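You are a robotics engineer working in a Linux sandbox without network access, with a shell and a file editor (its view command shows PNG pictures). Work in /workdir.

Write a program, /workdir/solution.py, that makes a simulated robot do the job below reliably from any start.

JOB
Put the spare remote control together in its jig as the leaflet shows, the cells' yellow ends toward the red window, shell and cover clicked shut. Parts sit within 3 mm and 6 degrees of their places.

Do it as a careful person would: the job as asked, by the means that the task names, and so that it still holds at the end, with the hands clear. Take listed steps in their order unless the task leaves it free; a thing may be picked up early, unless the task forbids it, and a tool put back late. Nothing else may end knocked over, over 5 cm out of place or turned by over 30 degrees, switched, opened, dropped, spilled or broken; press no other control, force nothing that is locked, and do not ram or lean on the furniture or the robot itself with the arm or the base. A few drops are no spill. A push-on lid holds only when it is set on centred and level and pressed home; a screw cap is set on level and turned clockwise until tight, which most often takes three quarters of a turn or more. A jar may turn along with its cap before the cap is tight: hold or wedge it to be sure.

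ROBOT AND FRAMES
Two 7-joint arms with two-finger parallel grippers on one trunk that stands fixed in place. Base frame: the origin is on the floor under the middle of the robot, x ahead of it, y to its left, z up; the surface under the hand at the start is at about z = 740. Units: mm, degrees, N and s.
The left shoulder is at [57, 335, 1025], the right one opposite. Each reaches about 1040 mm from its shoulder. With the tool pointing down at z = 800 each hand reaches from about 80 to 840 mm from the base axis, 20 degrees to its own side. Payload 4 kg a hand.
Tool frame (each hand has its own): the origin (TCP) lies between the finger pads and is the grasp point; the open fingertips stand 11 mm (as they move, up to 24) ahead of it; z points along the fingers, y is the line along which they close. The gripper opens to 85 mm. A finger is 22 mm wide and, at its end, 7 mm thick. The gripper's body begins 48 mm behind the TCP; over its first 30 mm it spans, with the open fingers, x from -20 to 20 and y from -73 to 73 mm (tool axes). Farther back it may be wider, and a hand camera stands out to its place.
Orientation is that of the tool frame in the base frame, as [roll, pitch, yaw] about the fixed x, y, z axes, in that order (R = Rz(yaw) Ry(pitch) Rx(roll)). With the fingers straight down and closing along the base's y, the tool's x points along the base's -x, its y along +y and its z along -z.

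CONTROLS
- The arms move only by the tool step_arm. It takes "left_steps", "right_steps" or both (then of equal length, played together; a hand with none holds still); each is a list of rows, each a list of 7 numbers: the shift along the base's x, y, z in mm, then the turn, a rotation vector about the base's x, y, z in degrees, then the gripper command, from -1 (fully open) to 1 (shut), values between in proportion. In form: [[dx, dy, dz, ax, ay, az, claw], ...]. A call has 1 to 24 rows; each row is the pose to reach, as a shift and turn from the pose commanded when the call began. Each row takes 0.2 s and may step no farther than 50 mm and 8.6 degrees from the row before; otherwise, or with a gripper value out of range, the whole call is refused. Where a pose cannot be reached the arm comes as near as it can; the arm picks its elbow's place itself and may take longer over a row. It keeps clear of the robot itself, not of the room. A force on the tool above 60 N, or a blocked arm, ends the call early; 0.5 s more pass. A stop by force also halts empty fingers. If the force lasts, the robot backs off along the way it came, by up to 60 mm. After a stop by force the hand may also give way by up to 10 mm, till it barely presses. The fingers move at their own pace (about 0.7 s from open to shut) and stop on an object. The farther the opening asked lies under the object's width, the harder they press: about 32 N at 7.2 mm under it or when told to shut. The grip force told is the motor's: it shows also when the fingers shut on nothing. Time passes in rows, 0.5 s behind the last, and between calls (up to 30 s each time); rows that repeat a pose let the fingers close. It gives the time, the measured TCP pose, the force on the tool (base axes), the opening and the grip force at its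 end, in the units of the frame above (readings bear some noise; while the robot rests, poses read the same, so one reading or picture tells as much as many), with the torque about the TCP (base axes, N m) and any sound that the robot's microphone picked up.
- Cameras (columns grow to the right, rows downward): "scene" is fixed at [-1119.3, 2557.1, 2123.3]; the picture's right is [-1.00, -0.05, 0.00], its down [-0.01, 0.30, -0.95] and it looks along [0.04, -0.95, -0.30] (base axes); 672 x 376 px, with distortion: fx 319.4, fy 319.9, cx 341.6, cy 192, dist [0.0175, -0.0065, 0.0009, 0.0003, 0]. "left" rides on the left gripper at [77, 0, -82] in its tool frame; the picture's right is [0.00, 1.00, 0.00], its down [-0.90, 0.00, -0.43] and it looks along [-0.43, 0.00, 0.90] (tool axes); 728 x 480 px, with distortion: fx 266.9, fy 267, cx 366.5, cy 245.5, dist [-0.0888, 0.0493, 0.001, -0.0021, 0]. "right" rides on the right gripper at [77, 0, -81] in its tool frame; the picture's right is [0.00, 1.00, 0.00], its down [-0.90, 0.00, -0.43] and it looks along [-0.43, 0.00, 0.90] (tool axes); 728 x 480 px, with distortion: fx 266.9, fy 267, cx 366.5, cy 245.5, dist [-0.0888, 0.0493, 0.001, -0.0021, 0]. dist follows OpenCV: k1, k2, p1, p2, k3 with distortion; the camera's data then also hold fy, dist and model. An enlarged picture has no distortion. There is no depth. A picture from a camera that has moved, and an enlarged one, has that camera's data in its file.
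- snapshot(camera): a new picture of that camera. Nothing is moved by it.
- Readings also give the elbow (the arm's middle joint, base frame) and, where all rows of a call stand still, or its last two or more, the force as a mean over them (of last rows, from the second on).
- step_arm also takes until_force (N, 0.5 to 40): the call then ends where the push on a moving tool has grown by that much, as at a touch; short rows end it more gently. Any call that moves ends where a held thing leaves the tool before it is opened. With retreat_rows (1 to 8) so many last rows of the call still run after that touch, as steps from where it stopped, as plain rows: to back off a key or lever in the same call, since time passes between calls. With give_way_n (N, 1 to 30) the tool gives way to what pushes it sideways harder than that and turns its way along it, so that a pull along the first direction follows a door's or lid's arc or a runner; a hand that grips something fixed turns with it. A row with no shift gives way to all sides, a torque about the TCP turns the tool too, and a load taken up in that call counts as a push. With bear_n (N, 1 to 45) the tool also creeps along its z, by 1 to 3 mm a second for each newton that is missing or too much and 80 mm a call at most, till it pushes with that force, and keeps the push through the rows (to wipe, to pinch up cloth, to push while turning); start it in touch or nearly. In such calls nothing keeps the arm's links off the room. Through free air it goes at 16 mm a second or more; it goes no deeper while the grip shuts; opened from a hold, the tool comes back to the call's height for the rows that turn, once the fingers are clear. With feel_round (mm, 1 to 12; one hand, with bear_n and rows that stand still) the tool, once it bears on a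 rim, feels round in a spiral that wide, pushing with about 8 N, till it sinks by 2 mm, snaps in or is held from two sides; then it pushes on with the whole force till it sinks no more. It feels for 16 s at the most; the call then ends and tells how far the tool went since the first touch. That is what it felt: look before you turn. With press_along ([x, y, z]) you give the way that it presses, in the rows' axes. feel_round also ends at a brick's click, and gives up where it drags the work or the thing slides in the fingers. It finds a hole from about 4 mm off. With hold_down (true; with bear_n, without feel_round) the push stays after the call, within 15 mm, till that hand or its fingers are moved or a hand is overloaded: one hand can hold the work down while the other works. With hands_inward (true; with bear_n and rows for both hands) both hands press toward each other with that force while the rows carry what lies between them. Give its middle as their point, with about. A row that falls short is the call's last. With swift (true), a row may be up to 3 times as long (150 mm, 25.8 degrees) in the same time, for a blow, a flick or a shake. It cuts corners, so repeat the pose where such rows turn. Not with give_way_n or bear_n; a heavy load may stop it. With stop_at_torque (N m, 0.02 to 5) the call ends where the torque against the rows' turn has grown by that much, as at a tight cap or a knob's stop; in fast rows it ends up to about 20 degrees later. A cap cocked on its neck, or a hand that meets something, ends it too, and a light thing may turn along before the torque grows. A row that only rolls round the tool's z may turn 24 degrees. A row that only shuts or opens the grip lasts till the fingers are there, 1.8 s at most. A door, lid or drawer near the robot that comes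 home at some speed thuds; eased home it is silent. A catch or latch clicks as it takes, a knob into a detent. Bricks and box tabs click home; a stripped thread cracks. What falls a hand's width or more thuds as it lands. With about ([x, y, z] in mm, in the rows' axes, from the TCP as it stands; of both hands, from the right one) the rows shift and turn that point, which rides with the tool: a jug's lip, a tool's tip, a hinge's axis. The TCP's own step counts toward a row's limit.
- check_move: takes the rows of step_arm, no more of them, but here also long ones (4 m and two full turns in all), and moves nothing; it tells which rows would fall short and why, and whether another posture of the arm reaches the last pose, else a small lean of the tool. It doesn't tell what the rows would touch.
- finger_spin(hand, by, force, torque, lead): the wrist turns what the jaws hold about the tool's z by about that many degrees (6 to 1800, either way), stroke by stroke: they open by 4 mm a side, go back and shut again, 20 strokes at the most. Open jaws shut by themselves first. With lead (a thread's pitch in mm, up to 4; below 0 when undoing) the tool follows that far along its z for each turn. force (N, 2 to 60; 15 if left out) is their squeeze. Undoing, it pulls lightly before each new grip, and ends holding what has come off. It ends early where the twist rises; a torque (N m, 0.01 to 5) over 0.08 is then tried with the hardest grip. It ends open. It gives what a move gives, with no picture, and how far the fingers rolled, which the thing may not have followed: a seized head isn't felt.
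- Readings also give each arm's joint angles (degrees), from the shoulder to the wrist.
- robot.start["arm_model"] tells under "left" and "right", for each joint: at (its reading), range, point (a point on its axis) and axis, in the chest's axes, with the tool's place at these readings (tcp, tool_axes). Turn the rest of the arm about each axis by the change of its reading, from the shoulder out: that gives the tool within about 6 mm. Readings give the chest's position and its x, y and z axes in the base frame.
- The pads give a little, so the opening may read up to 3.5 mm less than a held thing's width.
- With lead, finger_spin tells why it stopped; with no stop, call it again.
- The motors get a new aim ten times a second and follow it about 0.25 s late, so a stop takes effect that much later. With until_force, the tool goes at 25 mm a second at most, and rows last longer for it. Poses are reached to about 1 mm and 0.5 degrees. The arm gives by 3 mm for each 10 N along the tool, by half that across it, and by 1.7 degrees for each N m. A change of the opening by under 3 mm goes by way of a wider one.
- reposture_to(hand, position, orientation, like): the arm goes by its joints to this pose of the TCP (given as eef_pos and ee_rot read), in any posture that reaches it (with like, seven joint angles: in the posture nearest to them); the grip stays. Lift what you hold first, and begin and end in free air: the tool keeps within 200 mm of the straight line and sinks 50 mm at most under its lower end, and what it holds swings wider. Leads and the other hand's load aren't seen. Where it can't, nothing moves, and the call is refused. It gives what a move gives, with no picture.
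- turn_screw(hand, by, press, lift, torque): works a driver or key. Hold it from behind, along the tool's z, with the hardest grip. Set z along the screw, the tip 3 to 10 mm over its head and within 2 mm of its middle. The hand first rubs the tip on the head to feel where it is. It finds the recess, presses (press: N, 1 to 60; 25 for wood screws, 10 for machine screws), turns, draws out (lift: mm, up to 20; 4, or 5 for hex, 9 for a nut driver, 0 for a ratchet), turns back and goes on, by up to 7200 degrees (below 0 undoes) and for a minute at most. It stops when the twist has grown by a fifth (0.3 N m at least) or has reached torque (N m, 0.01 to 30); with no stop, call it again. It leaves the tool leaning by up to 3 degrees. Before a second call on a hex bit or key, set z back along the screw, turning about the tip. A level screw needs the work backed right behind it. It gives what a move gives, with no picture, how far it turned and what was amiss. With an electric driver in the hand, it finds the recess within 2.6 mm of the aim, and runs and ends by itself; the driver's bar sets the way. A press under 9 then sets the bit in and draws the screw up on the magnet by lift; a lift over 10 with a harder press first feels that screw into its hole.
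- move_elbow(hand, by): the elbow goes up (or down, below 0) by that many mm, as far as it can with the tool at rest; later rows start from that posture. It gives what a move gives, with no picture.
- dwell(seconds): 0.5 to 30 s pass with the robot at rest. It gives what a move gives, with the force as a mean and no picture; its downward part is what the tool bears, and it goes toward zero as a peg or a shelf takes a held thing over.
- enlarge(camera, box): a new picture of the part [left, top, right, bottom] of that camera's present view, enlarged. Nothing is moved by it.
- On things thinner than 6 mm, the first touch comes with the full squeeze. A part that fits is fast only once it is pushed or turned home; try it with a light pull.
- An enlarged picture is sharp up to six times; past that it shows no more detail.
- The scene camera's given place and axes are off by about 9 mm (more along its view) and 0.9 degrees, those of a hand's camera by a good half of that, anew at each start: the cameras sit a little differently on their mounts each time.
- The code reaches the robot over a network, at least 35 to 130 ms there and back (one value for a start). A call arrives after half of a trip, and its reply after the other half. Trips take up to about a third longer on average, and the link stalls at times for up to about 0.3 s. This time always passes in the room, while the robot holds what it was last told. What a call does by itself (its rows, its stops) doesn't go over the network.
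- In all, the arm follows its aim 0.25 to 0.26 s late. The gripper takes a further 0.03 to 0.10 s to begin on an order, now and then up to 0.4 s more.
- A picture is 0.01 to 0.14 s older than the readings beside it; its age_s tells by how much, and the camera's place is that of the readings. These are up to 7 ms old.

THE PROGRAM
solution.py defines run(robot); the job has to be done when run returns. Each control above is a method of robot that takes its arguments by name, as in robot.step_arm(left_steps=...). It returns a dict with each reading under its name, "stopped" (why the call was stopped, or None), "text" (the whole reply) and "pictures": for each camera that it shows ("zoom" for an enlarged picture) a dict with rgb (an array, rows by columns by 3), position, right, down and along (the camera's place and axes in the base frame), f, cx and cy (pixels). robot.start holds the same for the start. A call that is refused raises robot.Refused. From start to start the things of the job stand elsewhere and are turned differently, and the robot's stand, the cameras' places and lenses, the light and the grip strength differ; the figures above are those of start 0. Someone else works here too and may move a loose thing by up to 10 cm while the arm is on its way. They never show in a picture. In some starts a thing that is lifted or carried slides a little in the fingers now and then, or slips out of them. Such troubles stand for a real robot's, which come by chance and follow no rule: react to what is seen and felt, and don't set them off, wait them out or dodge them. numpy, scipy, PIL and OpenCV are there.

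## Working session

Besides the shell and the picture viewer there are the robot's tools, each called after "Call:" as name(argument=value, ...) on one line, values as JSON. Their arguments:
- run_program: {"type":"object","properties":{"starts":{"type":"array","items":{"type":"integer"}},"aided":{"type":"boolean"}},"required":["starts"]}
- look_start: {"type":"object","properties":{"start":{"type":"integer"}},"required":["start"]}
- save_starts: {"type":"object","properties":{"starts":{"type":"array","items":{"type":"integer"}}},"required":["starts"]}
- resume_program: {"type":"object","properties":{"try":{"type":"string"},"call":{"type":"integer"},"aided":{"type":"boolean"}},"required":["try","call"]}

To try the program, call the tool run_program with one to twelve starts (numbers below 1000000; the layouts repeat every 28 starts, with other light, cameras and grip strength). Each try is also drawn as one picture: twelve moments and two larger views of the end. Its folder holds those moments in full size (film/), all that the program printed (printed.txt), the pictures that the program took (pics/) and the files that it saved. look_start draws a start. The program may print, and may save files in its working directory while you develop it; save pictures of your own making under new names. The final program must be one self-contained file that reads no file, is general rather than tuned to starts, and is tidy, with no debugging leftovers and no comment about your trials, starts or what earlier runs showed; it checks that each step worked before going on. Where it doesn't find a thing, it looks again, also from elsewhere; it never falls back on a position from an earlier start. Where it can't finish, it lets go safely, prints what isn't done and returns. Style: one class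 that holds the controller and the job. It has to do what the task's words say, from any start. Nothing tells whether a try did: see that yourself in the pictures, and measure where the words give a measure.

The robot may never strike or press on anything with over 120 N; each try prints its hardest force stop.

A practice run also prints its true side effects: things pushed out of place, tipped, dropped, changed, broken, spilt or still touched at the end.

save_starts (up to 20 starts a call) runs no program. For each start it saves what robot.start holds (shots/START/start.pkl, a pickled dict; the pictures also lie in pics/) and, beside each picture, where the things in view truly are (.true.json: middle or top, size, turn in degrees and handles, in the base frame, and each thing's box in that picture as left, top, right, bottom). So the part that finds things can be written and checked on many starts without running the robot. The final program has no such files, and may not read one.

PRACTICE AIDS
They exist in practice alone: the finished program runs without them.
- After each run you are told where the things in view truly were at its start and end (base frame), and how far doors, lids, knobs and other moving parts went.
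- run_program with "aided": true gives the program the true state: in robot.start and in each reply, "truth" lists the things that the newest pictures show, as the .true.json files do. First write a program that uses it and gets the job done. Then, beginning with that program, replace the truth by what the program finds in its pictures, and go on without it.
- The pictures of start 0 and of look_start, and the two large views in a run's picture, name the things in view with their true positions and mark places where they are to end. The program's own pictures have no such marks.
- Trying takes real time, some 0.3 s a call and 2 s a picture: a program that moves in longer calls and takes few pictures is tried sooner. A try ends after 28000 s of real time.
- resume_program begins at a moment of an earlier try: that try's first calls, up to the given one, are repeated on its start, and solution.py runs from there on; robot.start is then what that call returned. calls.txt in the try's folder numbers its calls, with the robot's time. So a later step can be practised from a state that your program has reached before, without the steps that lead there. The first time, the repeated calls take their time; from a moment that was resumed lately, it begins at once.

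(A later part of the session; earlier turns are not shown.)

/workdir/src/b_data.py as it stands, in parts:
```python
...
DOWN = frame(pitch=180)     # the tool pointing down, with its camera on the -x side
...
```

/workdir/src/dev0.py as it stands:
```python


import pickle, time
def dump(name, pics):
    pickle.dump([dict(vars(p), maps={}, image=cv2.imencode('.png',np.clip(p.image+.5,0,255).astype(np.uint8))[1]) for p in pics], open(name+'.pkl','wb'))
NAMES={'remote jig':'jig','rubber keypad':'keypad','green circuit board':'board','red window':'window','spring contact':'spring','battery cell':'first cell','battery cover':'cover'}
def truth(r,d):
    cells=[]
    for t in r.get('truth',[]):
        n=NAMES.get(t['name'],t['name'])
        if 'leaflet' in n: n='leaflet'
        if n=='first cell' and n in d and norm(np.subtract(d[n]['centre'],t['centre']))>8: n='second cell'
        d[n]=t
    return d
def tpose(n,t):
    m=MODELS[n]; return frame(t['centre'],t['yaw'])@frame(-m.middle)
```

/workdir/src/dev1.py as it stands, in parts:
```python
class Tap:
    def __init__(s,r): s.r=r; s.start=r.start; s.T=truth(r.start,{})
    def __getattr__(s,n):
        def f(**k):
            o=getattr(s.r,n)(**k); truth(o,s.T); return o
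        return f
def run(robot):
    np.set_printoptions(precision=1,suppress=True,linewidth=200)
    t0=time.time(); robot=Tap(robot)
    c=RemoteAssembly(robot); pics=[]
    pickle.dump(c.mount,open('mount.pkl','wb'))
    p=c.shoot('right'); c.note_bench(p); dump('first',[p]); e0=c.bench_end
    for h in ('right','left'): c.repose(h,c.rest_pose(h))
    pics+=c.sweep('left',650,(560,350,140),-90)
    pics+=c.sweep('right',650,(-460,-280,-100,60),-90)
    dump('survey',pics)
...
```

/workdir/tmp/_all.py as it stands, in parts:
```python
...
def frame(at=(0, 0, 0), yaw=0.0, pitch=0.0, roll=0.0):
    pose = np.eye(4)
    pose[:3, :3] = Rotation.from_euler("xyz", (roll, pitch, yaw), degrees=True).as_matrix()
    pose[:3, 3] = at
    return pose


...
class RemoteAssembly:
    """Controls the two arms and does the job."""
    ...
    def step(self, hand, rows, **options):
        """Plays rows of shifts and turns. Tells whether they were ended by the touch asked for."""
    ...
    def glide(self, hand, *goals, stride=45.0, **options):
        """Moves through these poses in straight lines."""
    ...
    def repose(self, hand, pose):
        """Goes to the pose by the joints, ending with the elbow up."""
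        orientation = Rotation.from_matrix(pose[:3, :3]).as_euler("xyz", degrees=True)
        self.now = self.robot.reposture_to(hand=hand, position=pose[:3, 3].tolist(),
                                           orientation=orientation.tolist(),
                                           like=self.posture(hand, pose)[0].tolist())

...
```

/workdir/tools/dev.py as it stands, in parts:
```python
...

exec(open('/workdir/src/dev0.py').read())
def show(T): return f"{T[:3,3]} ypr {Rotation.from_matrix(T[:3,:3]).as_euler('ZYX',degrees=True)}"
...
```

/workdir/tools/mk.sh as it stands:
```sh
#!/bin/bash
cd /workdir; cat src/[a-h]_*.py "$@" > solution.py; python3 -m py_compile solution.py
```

Call:
run_program(starts=[1,4,10,12,15,16,19,23], aided=true)

```text
start 1: the program ran to its end; ended at 186 s after 110 calls; force stops 0; side effects: none; picture: runs/012_start1/film.png
truly, at the start (base frame, mm): front shell middle [540.0, 330.0, 757.0], turned -90.0 degrees; rubber keypad middle [620.0, 314.0, 757.0], turned -90.0 degrees; green circuit board middle [760.0, 391.0, 751.0], turned -60.0 degrees; red window middle [545.0, -265.0, 755.0], turned -90.0 degrees; spring contact middle [503.0, -132.0, 752.0], turned -109.0 degrees; back shell middle [741.0, -305.0, 755.0], turned 65.0 degrees; battery cell middle [437.0, -21.0, 747.0], turned 104.0 degrees; battery cell middle [714.0, -51.0, 747.0], turned 17.0 degrees; battery cover middle [569.0, -119.0, 749.0], turned 83.0 degrees; remote jig middle [580.0, 50.0, 755.0], turned -90.0 degrees; battery mat middle [620.0, -230.0, 753.0], turned -90.0 degrees; keypad mat middle [620.0, 330.0, 746.0], turned -90.0 degrees
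truly, at the end (base frame, mm): front shell middle [540.0, 330.0, 757.0], turned -90.0 degrees; rubber keypad middle [620.0, 314.0, 757.0], turned -90.0 degrees; green circuit board middle [810.0, 359.0, 747.0], turned -61.0 degrees; red window middle [545.0, -265.0, 755.0], turned -90.0 degrees; spring contact middle [503.0, -132.0, 752.0], turned -109.0 degrees; back shell middle [741.0, -305.0, 755.0], turned 65.0 degrees; battery cell middle [437.0, -21.0, 747.0], turned 104.0 degrees; battery cell middle [714.0, -51.0, 747.0], turned 17.0 degrees; battery cover middle [569.0, -119.0, 749.0], turned 83.0 degrees; keypad mat middle [620.0, 330.0, 746.0], turned -90.0 degrees; remote leaflet middle [869.0, 35.0, 873.0], turned -91.0 degrees; battery mat middle [620.0, -230.0, 753.0], turned -90.0 degrees; remote jig middle [580.0, 50.0, 755.0], turned -90.0 degrees
r 6 q0.81 jig [0.06, 0.01, 0.03, 0.12, 0.06, 0.39] touch z 739.56 in jig -0.03 [0.0, -0.3, -0.1]
l 6 q0.90 jig [0.11, -0.1, -0.55, -0.16, -0.02, -0.11] touch z 739.64 in jig -0.13 [-0.2, 0.5, -0.4]
185.8 235.01440334320068

start 4: the program ran to its end; ended at 193 s after 111 calls; force stops 0; side effects: none; picture: runs/012_start4/film.png
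truly, at the start (base frame, mm): front shell middle [671.0, 421.0, 757.0], turned -89.0 degrees; rubber keypad middle [751.0, 406.0, 757.0], turned -89.0 degrees; green circuit board middle [857.0, 473.0, 757.0], turned 99.0 degrees; red window middle [704.0, -154.0, 755.0], turned -86.0 degrees; spring contact middle [566.0, 31.0, 747.0], turned -157.0 degrees; back shell middle [856.0, -108.0, 759.0], turned -86.0 degrees; battery cell middle [654.0, -62.0, 752.0], turned -22.0 degrees; battery cell middle [576.0, -103.0, 747.0], turned 5.0 degrees; battery cover middle [598.0, -278.0, 744.0], turned 77.0 degrees; keypad mat middle [751.0, 422.0, 746.0], turned -89.0 degrees
truly, at the end (base frame, mm): front shell middle [671.0, 421.0, 757.0], turned -89.0 degrees; rubber keypad middle [751.0, 406.0, 757.0], turned -89.0 degrees; green circuit board middle [857.0, 473.0, 757.0], turned 99.0 degrees; red window middle [704.0, -154.0, 755.0], turned -86.0 degrees; spring contact middle [566.0, 31.0, 747.0], turned -157.0 degrees; back shell middle [856.0, -108.0, 759.0], turned -86.0 degrees; battery cell middle [654.0, -62.0, 752.0], turned -22.0 degrees; battery cell middle [576.0, -103.0, 747.0], turned 5.0 degrees; battery cover middle [598.0, -278.0, 744.0], turned 77.0 degrees; remote jig middle [730.0, 150.0, 755.0], turned -90.0 degrees; battery mat middle [776.0, -114.0, 753.0], turned -86.0 degrees; keypad mat middle [751.0, 422.0, 746.0], turned -89.0 degrees
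r 6 q0.87 jig [0.21, 0.08, -0.12, -0.12, -0.03, -0.21] touch z 739.55 in jig -0.68 [0.0, -0.5, 0.7]
l 6 q0.89 jig [0.26, -0.04, 0.7, -0.18, -0.14, 0.08] touch z 739.84 in jig -0.91 [0.4, 0.2, 0.7]
192.5 235.8834216594696

start 10: the program ran to its end; ended at 201 s after 113 calls; force stops 0; side effects: none; picture: runs/012_start10/film.png
truly, at the start (base frame, mm): front shell middle [622.0, 393.0, 757.0], turned -94.0 degrees; rubber keypad middle [701.0, 372.0, 757.0], turned -94.0 degrees; green circuit board middle [755.0, 257.0, 751.0], turned -3.0 degrees; red window middle [645.0, -215.0, 755.0], turned -90.0 degrees; back shell middle [800.0, -180.0, 759.0], turned -90.0 degrees; battery cell middle [605.0, -255.0, 752.0], turned -84.0 degrees; battery cell middle [515.0, -165.0, 747.0], turned 67.0 degrees; battery cover middle [681.0, -442.0, 744.0], turned -48.0 degrees; remote jig middle [680.0, 100.0, 755.0], turned -90.0 degrees; battery mat middle [720.0, -180.0, 753.0], turned -90.0 degrees; keypad mat middle [702.0, 388.0, 746.0], turned -94.0 degrees
truly, at the end (base frame, mm): front shell middle [622.0, 393.0, 757.0], turned -94.0 degrees; rubber keypad middle [701.0, 372.0, 757.0], turned -94.0 degrees; green circuit board middle [755.0, 257.0, 751.0], turned -3.0 degrees; red window middle [645.0, -215.0, 755.0], turned -90.0 degrees; back shell middle [800.0, -180.0, 759.0], turned -90.0 degrees; battery cell middle [605.0, -255.0, 752.0], turned -84.0 degrees; battery cell middle [515.0, -165.0, 747.0], turned 67.0 degrees; battery cover middle [681.0, -442.0, 744.0], turned -48.0 degrees; keypad mat middle [702.0, 388.0, 746.0], turned -94.0 degrees; remote jig middle [680.0, 100.0, 755.0], turned -90.0 degrees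; remote leaflet middle [967.0, 103.0, 873.0], turned -88.0 degrees
r 6 q0.89 jig [0.17, -0.09, 0.14, -0.08, -0.06, -0.11] touch z 739.88 in jig -0.60 [0.4, 0.0, 0.2]
l 6 q0.91 jig [0.16, 0.04, 0.12, -0.16, -0.07, -0.16] touch z 739.73 in jig -0.58 [-0.8, 0.0, -0.7]
201.2 239.80433988571167

start 12: the program ran to its end; ended at 180 s after 111 calls; force stops 0; side effects: none; picture: runs/012_start12/film.png
truly, at the start (base frame, mm): front shell middle [640.0, 397.0, 757.0], turned -88.0 degrees; rubber keypad middle [721.0, 384.0, 757.0], turned -88.0 degrees; green circuit board middle [864.0, 448.0, 755.0], turned 19.0 degrees; red window middle [657.0, -207.0, 755.0], turned -92.0 degrees; spring contact middle [636.0, -87.0, 752.0], turned -175.0 degrees; back shell middle [905.0, -218.0, 753.0], turned -64.0 degrees; battery cell middle [535.0, -140.0, 747.0], turned -15.0 degrees; battery cell middle [680.0, -311.0, 750.0], turned 112.0 degrees; battery cover middle [505.0, -270.0, 744.0], turned 41.0 degrees; battery mat middle [734.0, -174.0, 753.0], turned -92.0 degrees; remote jig middle [680.0, 100.0, 755.0], turned -90.0 degrees
truly, at the end (base frame, mm): front shell middle [640.0, 397.0, 757.0], turned -88.0 degrees; rubber keypad middle [721.0, 384.0, 757.0], turned -88.0 degrees; green circuit board middle [864.0, 448.0, 755.0], turned 19.0 degrees; red window middle [657.0, -207.0, 755.0], turned -92.0 degrees; spring contact middle [636.0, -87.0, 752.0], turned -175.0 degrees; back shell middle [905.0, -218.0, 753.0], turned -64.0 degrees; battery cell middle [535.0, -140.0, 747.0], turned -15.0 degrees; battery cell middle [680.0, -311.0, 750.0], turned 112.0 degrees; battery cover middle [505.0, -270.0, 744.0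], turned 41.0 degrees; keypad mat middle [720.0, 399.0, 746.0], turned -88.0 degrees; remote leaflet middle [975.0, 100.0, 873.0], turned -90.0 degrees; remote jig middle [680.0, 100.0, 755.0], turned -90.0 degrees
r 6 q0.91 jig [0.23, -0.16, 0.59, 0.0, -0.09, -0.05] touch z 739.85 in jig -0.96 [0.2, -0.5, 0.1]
l 6 q0.85 jig [0.26, 0.02, 0.13, -0.14, 0.02, -0.13] touch z 739.93 in jig -0.56 [0.3, 0.8, 0.8]
180.2 228.02192616462708

start 15: the program crashed; ended at 107 s after 60 calls; force stops 0; side effects: none; picture: runs/012_start15/film.png
truly, at the start (base frame, mm): front shell middle [640.0, 330.0, 757.0], turned -90.0 degrees; rubber keypad middle [720.0, 314.0, 757.0], turned -90.0 degrees; green circuit board middle [556.0, 214.0, 747.0], turned -84.0 degrees; red window middle [638.0, -274.0, 755.0], turned -88.0 degrees; spring contact middle [525.0, -296.0, 747.0], turned 1.0 degrees; back shell middle [760.0, -166.0, 759.0], turned 143.0 degrees; battery cell middle [611.0, -482.0, 747.0], turned 130.0 degrees; battery cell middle [584.0, -67.0, 747.0], turned -33.0 degrees; battery cover middle [745.0, -382.0, 746.0], turned 54.0 degrees; battery mat middle [711.0, -236.0, 753.0], turned -88.0 degrees; remote jig middle [680.0, 50.0, 755.0], turned -90.0 degrees
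truly, at the end (base frame, mm): front shell middle [640.0, 330.0, 757.0], turned -90.0 degrees; rubber keypad middle [720.0, 314.0, 757.0], turned -90.0 degrees; green circuit board middle [556.0, 214.0, 747.0], turned -84.0 degrees; red window middle [638.0, -274.0, 755.0], turned -88.0 degrees; spring contact middle [525.0, -296.0, 747.0], turned 1.0 degrees; back shell middle [760.0, -166.0, 759.0], turned 143.0 degrees; battery cell middle [611.0, -482.0, 747.0], turned 130.0 degrees; battery cell middle [584.0, -67.0, 747.0], turned -33.0 degrees; battery cover middle [745.0, -382.0, 746.0], turned 54.0 degrees; battery mat middle [711.0, -236.0, 753.0], turned -88.0 degrees; keypad mat middle [720.0, 330.0, 746.0], turned -90.0 degrees
r 6 q0.91 jig [0.12, -0.03, 0.33, -0.07, -0.02, -0.19] touch z 739.94 in jig -0.58 [-0.2, 0.6, 0.4]
Traceback (most recent call last):
  File "solution.py", line 788, in run
    c.travel(h,v); pics.append(c.shoot(h,c.surround(m,P,16)))
    ~~~~~~~~^^^^^
  File "solution.py", line 379, in travel
    self.glide(hand, *way, goal)
    ~~~~~~~~~~^^^^^^^^^^^^^^^^^^
  File "solution.py", line 348, in glide
    if self.step(hand, rows, **options):
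       ~~~~~~~~~^^^^^^^^^^^^^^^^^^^^^^^
  File "solution.py", line 336, in step
    raise Setback(stopped)
<run_path>.Setback: stopped in row 15 (right hand): the arm was blocked (upper arm on something outside); the commanded pose is now the measured one

start 16: the program ran to its end; ended at 197 s after 112 calls; force stops 0; side effects: none; picture: runs/012_start16/film.png
truly, at the start (base frame, mm): front shell middle [527.0, 437.0, 757.0], turned -99.0 degrees; rubber keypad middle [604.0, 409.0, 757.0], turned -99.0 degrees; green circuit board middle [737.0, 456.0, 752.0], turned 67.0 degrees; red window middle [545.0, -215.0, 755.0], turned -90.0 degrees; spring contact middle [709.0, -20.0, 747.0], turned 153.0 degrees; back shell middle [700.0, -180.0, 759.0], turned -90.0 degrees; battery cell middle [477.0, -337.0, 747.0], turned 84.0 degrees; battery cell middle [569.0, -128.0, 752.0], turned -78.0 degrees; battery cover middle [771.0, -209.0, 746.0], turned 0.0 degrees; battery mat middle [620.0, -180.0, 753.0], turned -90.0 degrees; remote jig middle [580.0, 100.0, 755.0], turned -90.0 degrees; keypad mat middle [606.0, 425.0, 746.0], turned -99.0 degrees; remote leaflet middle [875.0, 100.0, 873.0], turned -90.0 degrees
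truly, at the end (base frame, mm): front shell middle [527.0, 437.0, 757.0], turned -99.0 degrees; rubber keypad middle [604.0, 409.0, 757.0], turned -99.0 degrees; green circuit board middle [737.0, 456.0, 752.0], turned 67.0 degrees; red window middle [545.0, -215.0, 755.0], turned -90.0 degrees; spring contact middle [709.0, -20.0, 747.0], turned 153.0 degrees; back shell middle [700.0, -180.0, 759.0], turned -90.0 degrees; battery cell middle [477.0, -337.0, 747.0], turned 84.0 degrees; battery cell middle [591.0, -173.0, 752.0], turned -78.0 degrees; battery cover middle [771.0, -209.0, 746.0], turned 0.0 degrees; keypad mat middle [606.0, 425.0, 746.0], turned -99.0 degrees; remote leaflet middle [875.0, 100.0, 873.0], turned -90.0 degrees; battery mat middle [620.0, -180.0, 753.0], turned -90.0 degrees; remote jig middle [580.0, 100.0, 755.0], turned -90.0 degrees
r 6 q0.89 jig [0.06, 0.02, 0.27, -0.03, -0.16, 0.21] touch z 739.77 in jig -0.99 [-0.2, 0.3, 0.5]
l 6 q0.84 jig [-0.02, 0.0, 0.43, -0.4, -0.08, -0.9] touch z 739.78 in jig -1.37 [0.0, 0.5, 0.5]
196.4 242.56499004364014

start 19: the program ran to its end; ended at 196 s after 111 calls; force stops 0; side effects: none; picture: runs/012_start19/film.png
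truly, at the start (base frame, mm): front shell middle [619.0, 366.0, 757.0], turned -98.0 degrees; rubber keypad middle [696.0, 339.0, 757.0], turned -98.0 degrees; green circuit board middle [763.0, 364.0, 759.0], turned 80.0 degrees; red window middle [645.0, -265.0, 755.0], turned -90.0 degrees; spring contact middle [673.0, -383.0, 747.0], turned -16.0 degrees; back shell middle [752.0, -177.0, 759.0], turned -24.0 degrees; battery cell middle [575.0, -331.0, 749.0], turned -161.0 degrees; battery cell middle [546.0, -200.0, 747.0], turned -142.0 degrees; battery cover middle [818.0, -3.0, 744.0], turned 95.0 degrees; battery mat middle [720.0, -230.0, 753.0], turned -90.0 degrees; keypad mat middle [699.0, 355.0, 746.0], turned -98.0 degrees; remote jig middle [680.0, 50.0, 755.0], turned -90.0 degrees
truly, at the end (base frame, mm): front shell middle [619.0, 366.0, 757.0], turned -98.0 degrees; rubber keypad middle [696.0, 339.0, 757.0], turned -98.0 degrees; green circuit board middle [763.0, 364.0, 759.0], turned 80.0 degrees; red window middle [645.0, -265.0, 755.0], turned -90.0 degrees; spring contact middle [673.0, -383.0, 747.0], turned -16.0 degrees; back shell middle [691.0, -208.0, 758.0], turned -25.0 degrees; battery cell middle [575.0, -331.0, 749.0], turned -161.0 degrees; battery cell middle [546.0, -200.0, 747.0], turned -142.0 degrees; battery cover middle [818.0, -3.0, 744.0], turned 95.0 degrees; keypad mat middle [699.0, 355.0, 746.0], turned -98.0 degrees; remote jig middle [680.0, 50.0, 755.0], turned -90.0 degrees; remote leaflet middle [970.0, 63.0, 873.0], turned -91.0 degrees
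r 6 q0.88 jig [0.18, -0.15, 0.16, -0.16, -0.12, -0.09] touch z 739.76 in jig -1.06 [-0.4, 0.3, 0.9]
l 6 q0.88 jig [0.15, -0.14, 0.13, -0.23, -0.03, -0.41] touch z 739.73 in jig -0.84 [-0.5, -0.2, 0.7]
195.7 240.17287707328796

start 23: the program ran to its end; ended at 197 s after 115 calls; force stops 0; side effects: none; picture: runs/012_start23/film.png
truly, at the start (base frame, mm): front shell middle [585.0, 470.0, 757.0], turned -104.0 degrees; rubber keypad middle [660.0, 436.0, 757.0], turned -104.0 degrees; green circuit board middle [738.0, 373.0, 760.0], turned -127.0 degrees; red window middle [595.0, -165.0, 755.0], turned -90.0 degrees; spring contact middle [683.0, 2.0, 749.0], turned -30.0 degrees; back shell middle [805.0, -177.0, 755.0], turned -52.0 degrees; battery cell middle [555.0, -279.0, 747.0], turned -61.0 degrees; battery cell middle [741.0, -22.0, 752.0], turned -2.0 degrees; battery cover middle [520.0, -22.0, 746.0], turned 137.0 degrees; battery mat middle [670.0, -130.0, 753.0], turned -90.0 degrees; keypad mat middle [663.0, 451.0, 746.0], turned -104.0 degrees; remote jig middle [630.0, 150.0, 755.0], turned -90.0 degrees
truly, at the end (base frame, mm): front shell middle [585.0, 470.0, 757.0], turned -104.0 degrees; rubber keypad middle [660.0, 436.0, 757.0], turned -104.0 degrees; green circuit board middle [738.0, 373.0, 760.0], turned -127.0 degrees; red window middle [595.0, -165.0, 755.0], turned -90.0 degrees; spring contact middle [683.0, 2.0, 749.0], turned -30.0 degrees; back shell middle [805.0, -177.0, 755.0], turned -52.0 degrees; battery cell middle [555.0, -279.0, 747.0], turned -61.0 degrees; battery cell middle [741.0, -22.0, 752.0], turned -2.0 degrees; battery cover middle [520.0, -22.0, 746.0], turned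 137.0 degrees; battery mat middle [670.0, -130.0, 753.0], turned -90.0 degrees; remote jig middle [630.0, 150.0, 755.0], turned -90.0 degrees; remote leaflet middle [925.0, 150.0, 873.0], turned -90.0 degrees; portable tube middle [605.0, 150.0, 552.0], turned -90.0 degrees; red scrap tray middle [580.0, -110.0, 446.0], turned -90.0 degrees
r 6 q0.86 jig [0.02, -0.01, -1.02, -0.1, -0.1, -0.16] touch z 739.74 in jig 0.19 [-0.6, -0.6, 0.5]
l 6 q0.86 jig [0.08, 0.04, -0.5, -0.2, 0.04, -0.35] touch z 739.64 in jig -0.40 [-0.7, 0.0, 0.9]
197.2 244.211665391922
```

```bash
cd /workdir; tail -3 runs/012_start15/calls.txt; python3 - <<'EOF'
s=open('/workdir/src/dev1.py').read()
i=s.index('def run(')
open('/workdir/src/dev1.py','w').write(s[i:])
d=open('/workdir/src/dev0.py').read()
d+='''class Tap:
    def __init__(s,r): s.r=r; s.start=r.start; s.T=truth(r.start,{}); s.Refused=r.Refused; s.f=open('log.txt','w'); s.n=0; s.c=None
    def note(s,*a): print(*a,file=s.f,flush=True)
    def __getattr__(s,n):
        def f(**k):
            o=getattr(s.r,n)(**k); truth(o,s.T); s.n+=1
            h=k.get('hand') or ('left' if 'left_steps' in k else 'right')
            if h+'_elbow' in o:
                r=lambda v,d=0:' '.join(f'{x:.{d}f}' for x in v)
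                s.note(s.n,'t%.0f'%o['time_s'],n[:4],h[0],len(k.get(h+'_steps',[])),'P',r(o[h+'_eef_pos'],1),'R',r(o[h+'_ee_rot'],1),'g %.1f'%o[h+'_finger_gap'],'F',r(o[h+'_force']),'J',r(o[h+'_joint angles']),'E',r(o[h+'_elbow']),{a:b for a,b in k.items() if 'steps' not in a and a not in('hand','position','orientation','like')} or '',(o['stopped'] or '')[:70],*[l for l in o['text'].split('\\n') if any(w in l.lower() for w in('sound','click','thud','felt','heard','snap','slid'))])
            else: s.note(s.n,n)
            return o
        return f
'''
open('/workdir/src/dev0.py','w').write(d)
EOF
tools/mk.sh src/dev0.py src/dev1.py
```

```text
58 102.9 s step_arm
59 102.9 s enlarge
60 107.4 s step_arm
```

Call:
run_program(starts=[15], aided=true)

```text
start 15: the program crashed; ended at 114 s after 60 calls; force stops 0; side effects: none; picture: runs/013_start15/film.png
truly, at the start (base frame, mm): front shell middle [640.0, 330.0, 757.0], turned -90.0 degrees; rubber keypad middle [720.0, 314.0, 757.0], turned -90.0 degrees; green circuit board middle [556.0, 214.0, 747.0], turned -84.0 degrees; red window middle [638.0, -274.0, 755.0], turned -88.0 degrees; spring contact middle [525.0, -296.0, 747.0], turned 1.0 degrees; back shell middle [760.0, -166.0, 759.0], turned 143.0 degrees; battery cell middle [611.0, -482.0, 747.0], turned 130.0 degrees; battery cell middle [584.0, -67.0, 747.0], turned -33.0 degrees; battery cover middle [745.0, -382.0, 746.0], turned 54.0 degrees; battery mat middle [711.0, -236.0, 753.0], turned -88.0 degrees; remote jig middle [680.0, 50.0, 755.0], turned -90.0 degrees
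truly, at the end (base frame, mm): front shell middle [640.0, 330.0, 757.0], turned -90.0 degrees; rubber keypad middle [720.0, 314.0, 757.0], turned -90.0 degrees; green circuit board middle [556.0, 214.0, 747.0], turned -84.0 degrees; red window middle [638.0, -274.0, 755.0], turned -88.0 degrees; spring contact middle [525.0, -296.0, 747.0], turned 1.0 degrees; back shell middle [760.0, -166.0, 759.0], turned 143.0 degrees; battery cell middle [611.0, -482.0, 747.0], turned 130.0 degrees; battery cell middle [584.0, -67.0, 747.0], turned -33.0 degrees; battery cover middle [745.0, -382.0, 746.0], turned 54.0 degrees; battery mat middle [711.0, -236.0, 753.0], turned -88.0 degrees; keypad mat middle [720.0, 330.0, 746.0], turned -90.0 degrees
r 6 q0.90 jig [0.18, 0.02, 0.13, -0.1, -0.08, -0.17] touch z 739.65 in jig -0.92 [-0.2, -0.2, 0.4]
Traceback (most recent call last):
  File "solution.py", line 795, in run
    c.travel(h,v); pics.append(c.shoot(h,c.surround(m,P,16)))
    ~~~~~~~~^^^^^
  File "solution.py", line 379, in travel
    self.glide(hand, *way, goal)
    ~~~~~~~~~~^^^^^^^^^^^^^^^^^^
  File "solution.py", line 348, in glide
    if self.step(hand, rows, **options):
       ~~~~~~~~~^^^^^^^^^^^^^^^^^^^^^^^
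  File "solution.py", line 336, in step
    raise Setback(stopped)
<run_path>.Setback: stopped in row 14 (right hand): the arm was blocked (upper arm on something outside); the commanded pose is now the measured one
```

```bash
cd /workdir; grep -v enlarge runs/013_start15/log.txt | cut -c1-190
```

```text
2 t4 repo r 0 P 360.0 -445.6 940.5 R -179.9 0.1 90.0 g 85.1 F -0 0 -0 J -23 10 -2 117 0 53 111 E 126 -360 1439  
3 t16 repo l 0 P 360.1 445.3 939.7 R -179.9 0.2 89.8 g 85.2 F 1 0 -0 J -17 10 5 118 -1 53 -67 E 125 356 1440  
4 t18 step l 8 P 651.1 561.2 990.4 R 179.9 -0.2 90.3 g 85.2 F -0 1 0 J -20 49 5 40 -3 90 -67 E 360 445 1301  
6 t20 step l 5 P 651.9 348.3 989.4 R 179.8 0.0 90.0 g 85.2 F -0 1 -0 J -1 42 3 56 -2 82 -87 E 339 338 1338  
8 t21 step l 5 P 644.7 140.7 990.7 R -179.8 -0.2 90.1 g 85.2 F 0 1 -0 J 19 46 4 47 -2 87 -107 E 346 239 1318  
10 t25 step l 11 P 361.3 444.1 940.1 R -179.9 0.3 89.9 g 85.2 F -1 -0 -1 J -13 10 9 118 -2 53 -66 E 129 351 1440  
11 t28 step r 7 P 650.9 -419.6 989.6 R -179.9 0.1 90.1 g 85.1 F 0 -0 -0 J -9 43 -2 54 1 84 98 E 343 -385 1333  
13 t30 step r 4 P 650.2 -278.4 990.9 R -180.0 -0.4 90.0 g 85.1 F 0 0 0 J 3 42 -3 55 2 83 84 E 340 -319 1337  
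15 t31 step r 4 P 649.6 -99.1 990.3 R 179.9 0.4 89.7 g 85.1 F 1 0 0 J 20 49 -3 40 3 90 67 E 362 -221 1300  
17 t33 step r 4 P 623.8 42.0 990.5 R 179.8 -0.2 90.0 g 85.1 F 0 -0 -1 J 33 61 -3 16 2 102 56 E 372 -135 1230  
19 t36 step r 11 P 668.0 40.4 834.5 R 173.6 7.6 171.2 g 85.1 F -0 -0 -0 J 26 60 -14 49 14 62 134 E 388 -173 1236  
21 t40 step r 11 P 665.2 43.1 834.3 R 171.4 -5.1 91.9 g 85.1 F -1 -0 0 J 32 59 1 50 -1 61 60 E 369 -146 1245  
23 t44 step r 14 P 668.2 43.2 835.9 R -173.6 -7.5 -9.1 g 85.1 F -1 0 -0 J 39 60 21 50 -21 64 -30 E 347 -106 1232  
25 t46 step r 6 P 694.9 0.4 843.1 R -164.6 22.2 -43.1 g 85.1 F -1 -1 -1 J 20 66 13 39 -40 78 -51 E 425 -204 1194  
27 t51 step r 23 P 639.3 83.9 838.9 R 173.7 26.3 127.9 g 85.1 F -0 0 0 J 50 66 10 40 19 72 78 E 313 -41 1199  
29 t57 step r 24 P 652.5 -0.1 917.7 R -169.8 -3.9 -58.0 g 85.1 F 0 1 1 J 45 52 37 56 -28 69 -73 E 300 -95 1280  
30 t58 step r 4 P 655.6 -13.2 930.0 R -171.5 5.2 -88.4 g 85.1 F 0 -0 0 J 44 52 42 55 -36 73 -98 E 308 -105 1278  
32 t64 step r 24 P 548.1 -100.8 789.6 R -179.7 -0.3 90.1 g 4.2 F 0 1 0 J 24 47 -1 85 0 48 65 E 344 -205 1311  
33 t65 step r 1 P 550.2 -99.8 770.8 R 179.8 0.2 90.1 g 4.2 F -0 -1 1 J 25 49 -0 86 1 45 64 E 350 -202 1304  
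34 t67 step r 6 P 550.9 -100.1 764.1 R 179.7 0.2 90.1 g 4.2 F -0 -0 0 J 25 50 -0 86 1 44 64 E 354 -201 1299 {'until_force': 4} stopped in row 6 (right hand): the force on the tool changed by
35 t68 step r 1 P 549.0 -99.2 789.6 R -179.9 -0.4 90.1 g 4.2 F -1 0 0 J 24 47 -1 85 0 48 65 E 342 -206 1309  
36 t70 step r 10 P 648.6 -280.7 808.5 R -179.9 -0.1 145.3 g 84.9 F 1 0 -0 J -3 52 -15 71 14 58 131 E 392 -350 1283  
38 t74 step r 12 P 633.0 -284.2 811.8 R -179.9 0.2 65.3 g 84.9 F -0 0 -0 J 7 49 4 76 -4 55 64 E 377 -299 1304  
40 t77 step r 15 P 629.2 -267.8 810.1 R -179.9 0.1 -34.4 g 84.9 F -0 -1 1 J 21 51 28 77 -26 58 -22 E 370 -218 1290  
42 t81 step r 12 P 529.6 -285.1 799.5 R 179.8 -0.1 -115.4 g 84.9 F 1 -1 1 J 34 47 47 101 -43 52 -84 E 322 -160 1309  
43 t83 move r 0 P 529.2 -285.4 800.6 R 179.9 0.0 -115.5 g 84.9 F -0 1 0 J 19 40 21 100 -20 43 -103 E 323 -248 1344 {'by': 60} 
44 t84 step r 1 P 529.5 -285.5 799.5 R 179.8 -0.1 -115.5 g 84.9 F -0 -0 0 J 19 41 21 100 -20 43 -103 E 321 -247 1344  
46 t87 step r 15 P 514.7 -293.6 804.2 R 179.9 0.1 -16.1 g 84.9 F -1 0 1 J 2 38 -4 103 4 39 -24 E 318 -328 1358  
48 t91 step r 15 P 525.0 -305.4 799.3 R -179.8 0.0 84.4 g 84.9 F -0 0 -1 J -16 44 -30 100 29 44 56 E 334 -418 1334  
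50 t94 step r 9 P 756.1 -178.2 814.4 R 171.3 4.6 132.9 g 84.9 F 0 -0 0 J -1 66 -39 49 39 65 104 E 444 -343 1200  
52 t97 step r 10 P 759.2 -175.6 814.3 R 179.9 0.0 72.9 g 84.9 F 1 -0 -0 J 8 75 -31 20 30 87 55 E 462 -282 1136  
54 t100 step r 15 P 749.9 -162.0 813.5 R -179.9 0.2 -26.5 g 84.9 F -0 -0 0 J 10 73 -23 25 21 84 -45 E 454 -269 1152  
56 t106 step r 18 P 620.5 -476.8 801.0 R 179.8 0.0 -155.5 g 84.9 F 1 0 -0 J -14 50 2 75 -2 55 -139 E 374 -414 1292  
58 t109 step r 15 P 605.5 -470.6 802.3 R -179.9 -0.1 -55.5 g 84.9 F 0 -1 0 J -27 51 -22 79 21 54 -56 E 347 -481 1293  
60 t114 step r 15 P 611.3 -478.2 846.6 R 178.5 -0.6 33.4 g 84.9 F 0 -0 -1 J -37 53 -44 76 39 64 22 E 324 -534 1280  stopped in row 14 (right hand): the arm was blocked (upper arm on some
```

```bash
cd /workdir; cat > src/dev2.py <<'EOF'
def run(robot):
    robot=Tap(robot); c=RemoteAssembly(robot); c.bench_end=-600; h='right'
    P=lambda x,y,z,yaw: frame((x,y,z),yaw)@DOWN
    c.repose(h,P(550,-250,850,-60))
    c.step(h,[(0,0,0,0,0,-23*k) for k in range(1,6)])
    c.step(h,[(0,0,0,0,0,-23*k) for k in range(1,6)])
    c.repose(h,P(550,-250,850,-290))
    c.repose(h,P(550,-250,850,-180))
    c.repose(h,P(550,-250,850,-80))
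    c.repose(h,P(700,-50,850,-180))
    c.repose(h,P(450,-350,850,-180))
    c.repose(h,P(450,-350,830,-170))
    c.repose(h,P(452,-350,830,-170))
    c.glide(h,P(700,-50,850,-140))
    c.glide(h,P(450,-350,850,-180))
    c.glide(h,P(450,-350,850,-270))
    c.repose(h,P(450,-350,850,-270))
    print(c.now['text'])
    print(open('log.txt').read())
EOF
tools/mk.sh src/dev0.py src/dev2.py
```

```text
(no output)
```

Call:
run_program(starts=[2])

```text
start 2: the program ran to its end; ended at 48 s after 14 calls; force stops 0; side effects: none; picture: runs/014_start2/film.png
truly, at the start (base frame, mm): front shell middle [584.0, 271.0, 757.0], turned -85.0 degrees; rubber keypad middle [665.0, 263.0, 757.0], turned -85.0 degrees; green circuit board middle [785.0, 315.0, 756.0], turned -179.0 degrees; red window middle [595.0, -315.0, 755.0], turned -90.0 degrees; spring contact middle [546.0, -102.0, 747.0], turned 53.0 degrees; back shell middle [781.0, -488.0, 750.0], turned 1.0 degrees; battery cell middle [563.0, -376.0, 752.0], turned 10.0 degrees; battery cell middle [768.0, -97.0, 747.0], turned -56.0 degrees; battery cover middle [470.0, -264.0, 744.0], turned -1.0 degrees; keypad mat middle [663.0, 278.0, 746.0], turned -85.0 degrees; battery mat middle [670.0, -280.0, 753.0], turned -90.0 degrees; remote jig middle [630.0, 0.0, 755.0], turned -90.0 degrees
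truly, at the end (base frame, mm): front shell middle [584.0, 271.0, 757.0], turned -85.0 degrees; rubber keypad middle [665.0, 263.0, 757.0], turned -85.0 degrees; green circuit board middle [785.0, 315.0, 756.0], turned -179.0 degrees; red window middle [595.0, -315.0, 755.0], turned -90.0 degrees; spring contact middle [546.0, -102.0, 747.0], turned 53.0 degrees; back shell middle [781.0, -488.0, 750.0], turned 1.0 degrees; battery cell middle [563.0, -376.0, 752.0], turned 10.0 degrees; battery cell middle [768.0, -97.0, 747.0], turned -56.0 degrees; battery cover middle [470.0, -264.0, 744.0], turned -1.0 degrees; battery mat middle [670.0, -280.0, 753.0], turned -90.0 degrees; keypad mat middle [663.0, 278.0, 746.0], turned -85.0 degrees; remote jig middle [630.0, 0.0, 755.0], turned -90.0 degrees
time_s: 47.7
left_eef_pos: [504.5, 202.2, 1013.1]
left_ee_rot: [180.0, 0.0, 180.0]
left_force: [-0.7, -0.3, 0.0]
left_wrist_torque: [0.01, -0.04, 0.03]
left_finger_gap: 85.2
left_finger_force: 0.0
left_joint angles: [-7.5, 26.9, -36.5, 83.3, 16.2, 75.1, 149.8]
left_elbow: [244.7, 361.0, 1401.5]
right_eef_pos: [450.6, -350.6, 849.8]
right_ee_rot: [-180.0, 0.0, -90.0]
right_force: [0.3, 0.6, 0.0]
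right_wrist_torque: [0.0, 0.0, -0.01]
right_finger_gap: 85.5
right_finger_force: 0.0
right_joint angles: [-1.9, 26.7, 1.8, 113.4, -1.3, 39.9, -85.6]
right_elbow: [248.5, -340.7, 1398.8]
chest position: [0.1, -0.0, 1024.9]
chest axes: [[1.0, 0.0, 0.0], [0.0, 1.0, 0.0], [0.0, 0.0, 1.0]]
1 t4 repo r 0 P 549.6 -249.5 850.1 R -180.0 0.0 120.2 g 85.5 F -0 0 1 J 9 37 -1 92 0 50 111 E 312 -295 1361  
2 t6 step r 5 P 549.5 -249.4 850.3 R -179.8 -0.1 4.9 g 85.5 F 1 0 0 J 43 49 60 94 -47 65 34 E 298 -115 1297  
3 t8 step r 5 P 549.7 -250.0 849.9 R -179.8 -0.1 -110.4 g 85.5 F -0 0 1 J 50 65 86 94 -65 84 -68 E 313 -44 1196  
4 t13 repo r 0 P 550.0 -249.5 850.6 R -179.9 -0.1 -110.2 g 85.5 F 0 -0 -1 J 10 37 1 92 -1 50 -119 E 311 -292 1359  
5 t19 repo r 0 P 550.0 -250.0 850.0 R 179.8 0.0 0.1 g 85.5 F -1 0 -1 J 9 37 -1 92 1 50 -10 E 314 -297 1359  
6 t25 repo r 0 P 549.9 -250.6 850.1 R -180.0 0.1 100.1 g 85.5 F 1 -0 0 J 10 37 1 92 -0 50 91 E 315 -294 1362  
7 t31 repo r 0 P 700.2 -49.7 849.9 R -179.9 0.2 0.3 g 85.5 F -0 1 -1 J 24 67 1 29 -1 84 -23 E 414 -177 1190  
8 t36 repo r 0 P 450.3 -350.5 850.5 R -179.9 0.1 -0.2 g 85.5 F 1 -1 -0 J -4 27 -1 113 0 40 3 E 249 -347 1403  
9 t37 repo r 0 P 449.8 -349.7 830.0 R -179.9 0.2 10.1 g 85.5 F -1 0 0 J -4 29 -1 114 0 37 13 E 262 -349 1394  
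10 t38 repo r 0 P 452.6 -350.5 830.2 R -179.9 0.1 10.0 g 85.5 F 1 0 1 J -4 29 -1 114 0 37 13 E 267 -351 1391  
11 t40 step r 9 P 700.1 -48.9 850.9 R 179.8 0.0 40.1 g 85.5 F -0 0 0 J 22 67 -6 29 6 84 15 E 416 -187 1189  
12 t43 step r 9 P 449.0 -351.1 850.4 R 180.0 -0.1 -0.1 g 85.5 F -1 -0 -1 J -2 26 2 114 -1 40 4 E 248 -342 1401  
13 t46 step r 11 P 449.9 -349.6 848.4 R 180.0 0.1 -90.2 g 85.5 F -0 1 0 J 16 28 26 114 -18 42 -68 E 255 -280 1397  
14 t48 repo r 0 P 450.6 -350.6 849.8 R -180.0 0.0 -90.0 g 85.5 F 0 1 0 J -2 27 2 113 -1 40 -86 E 248 -341 1399
```

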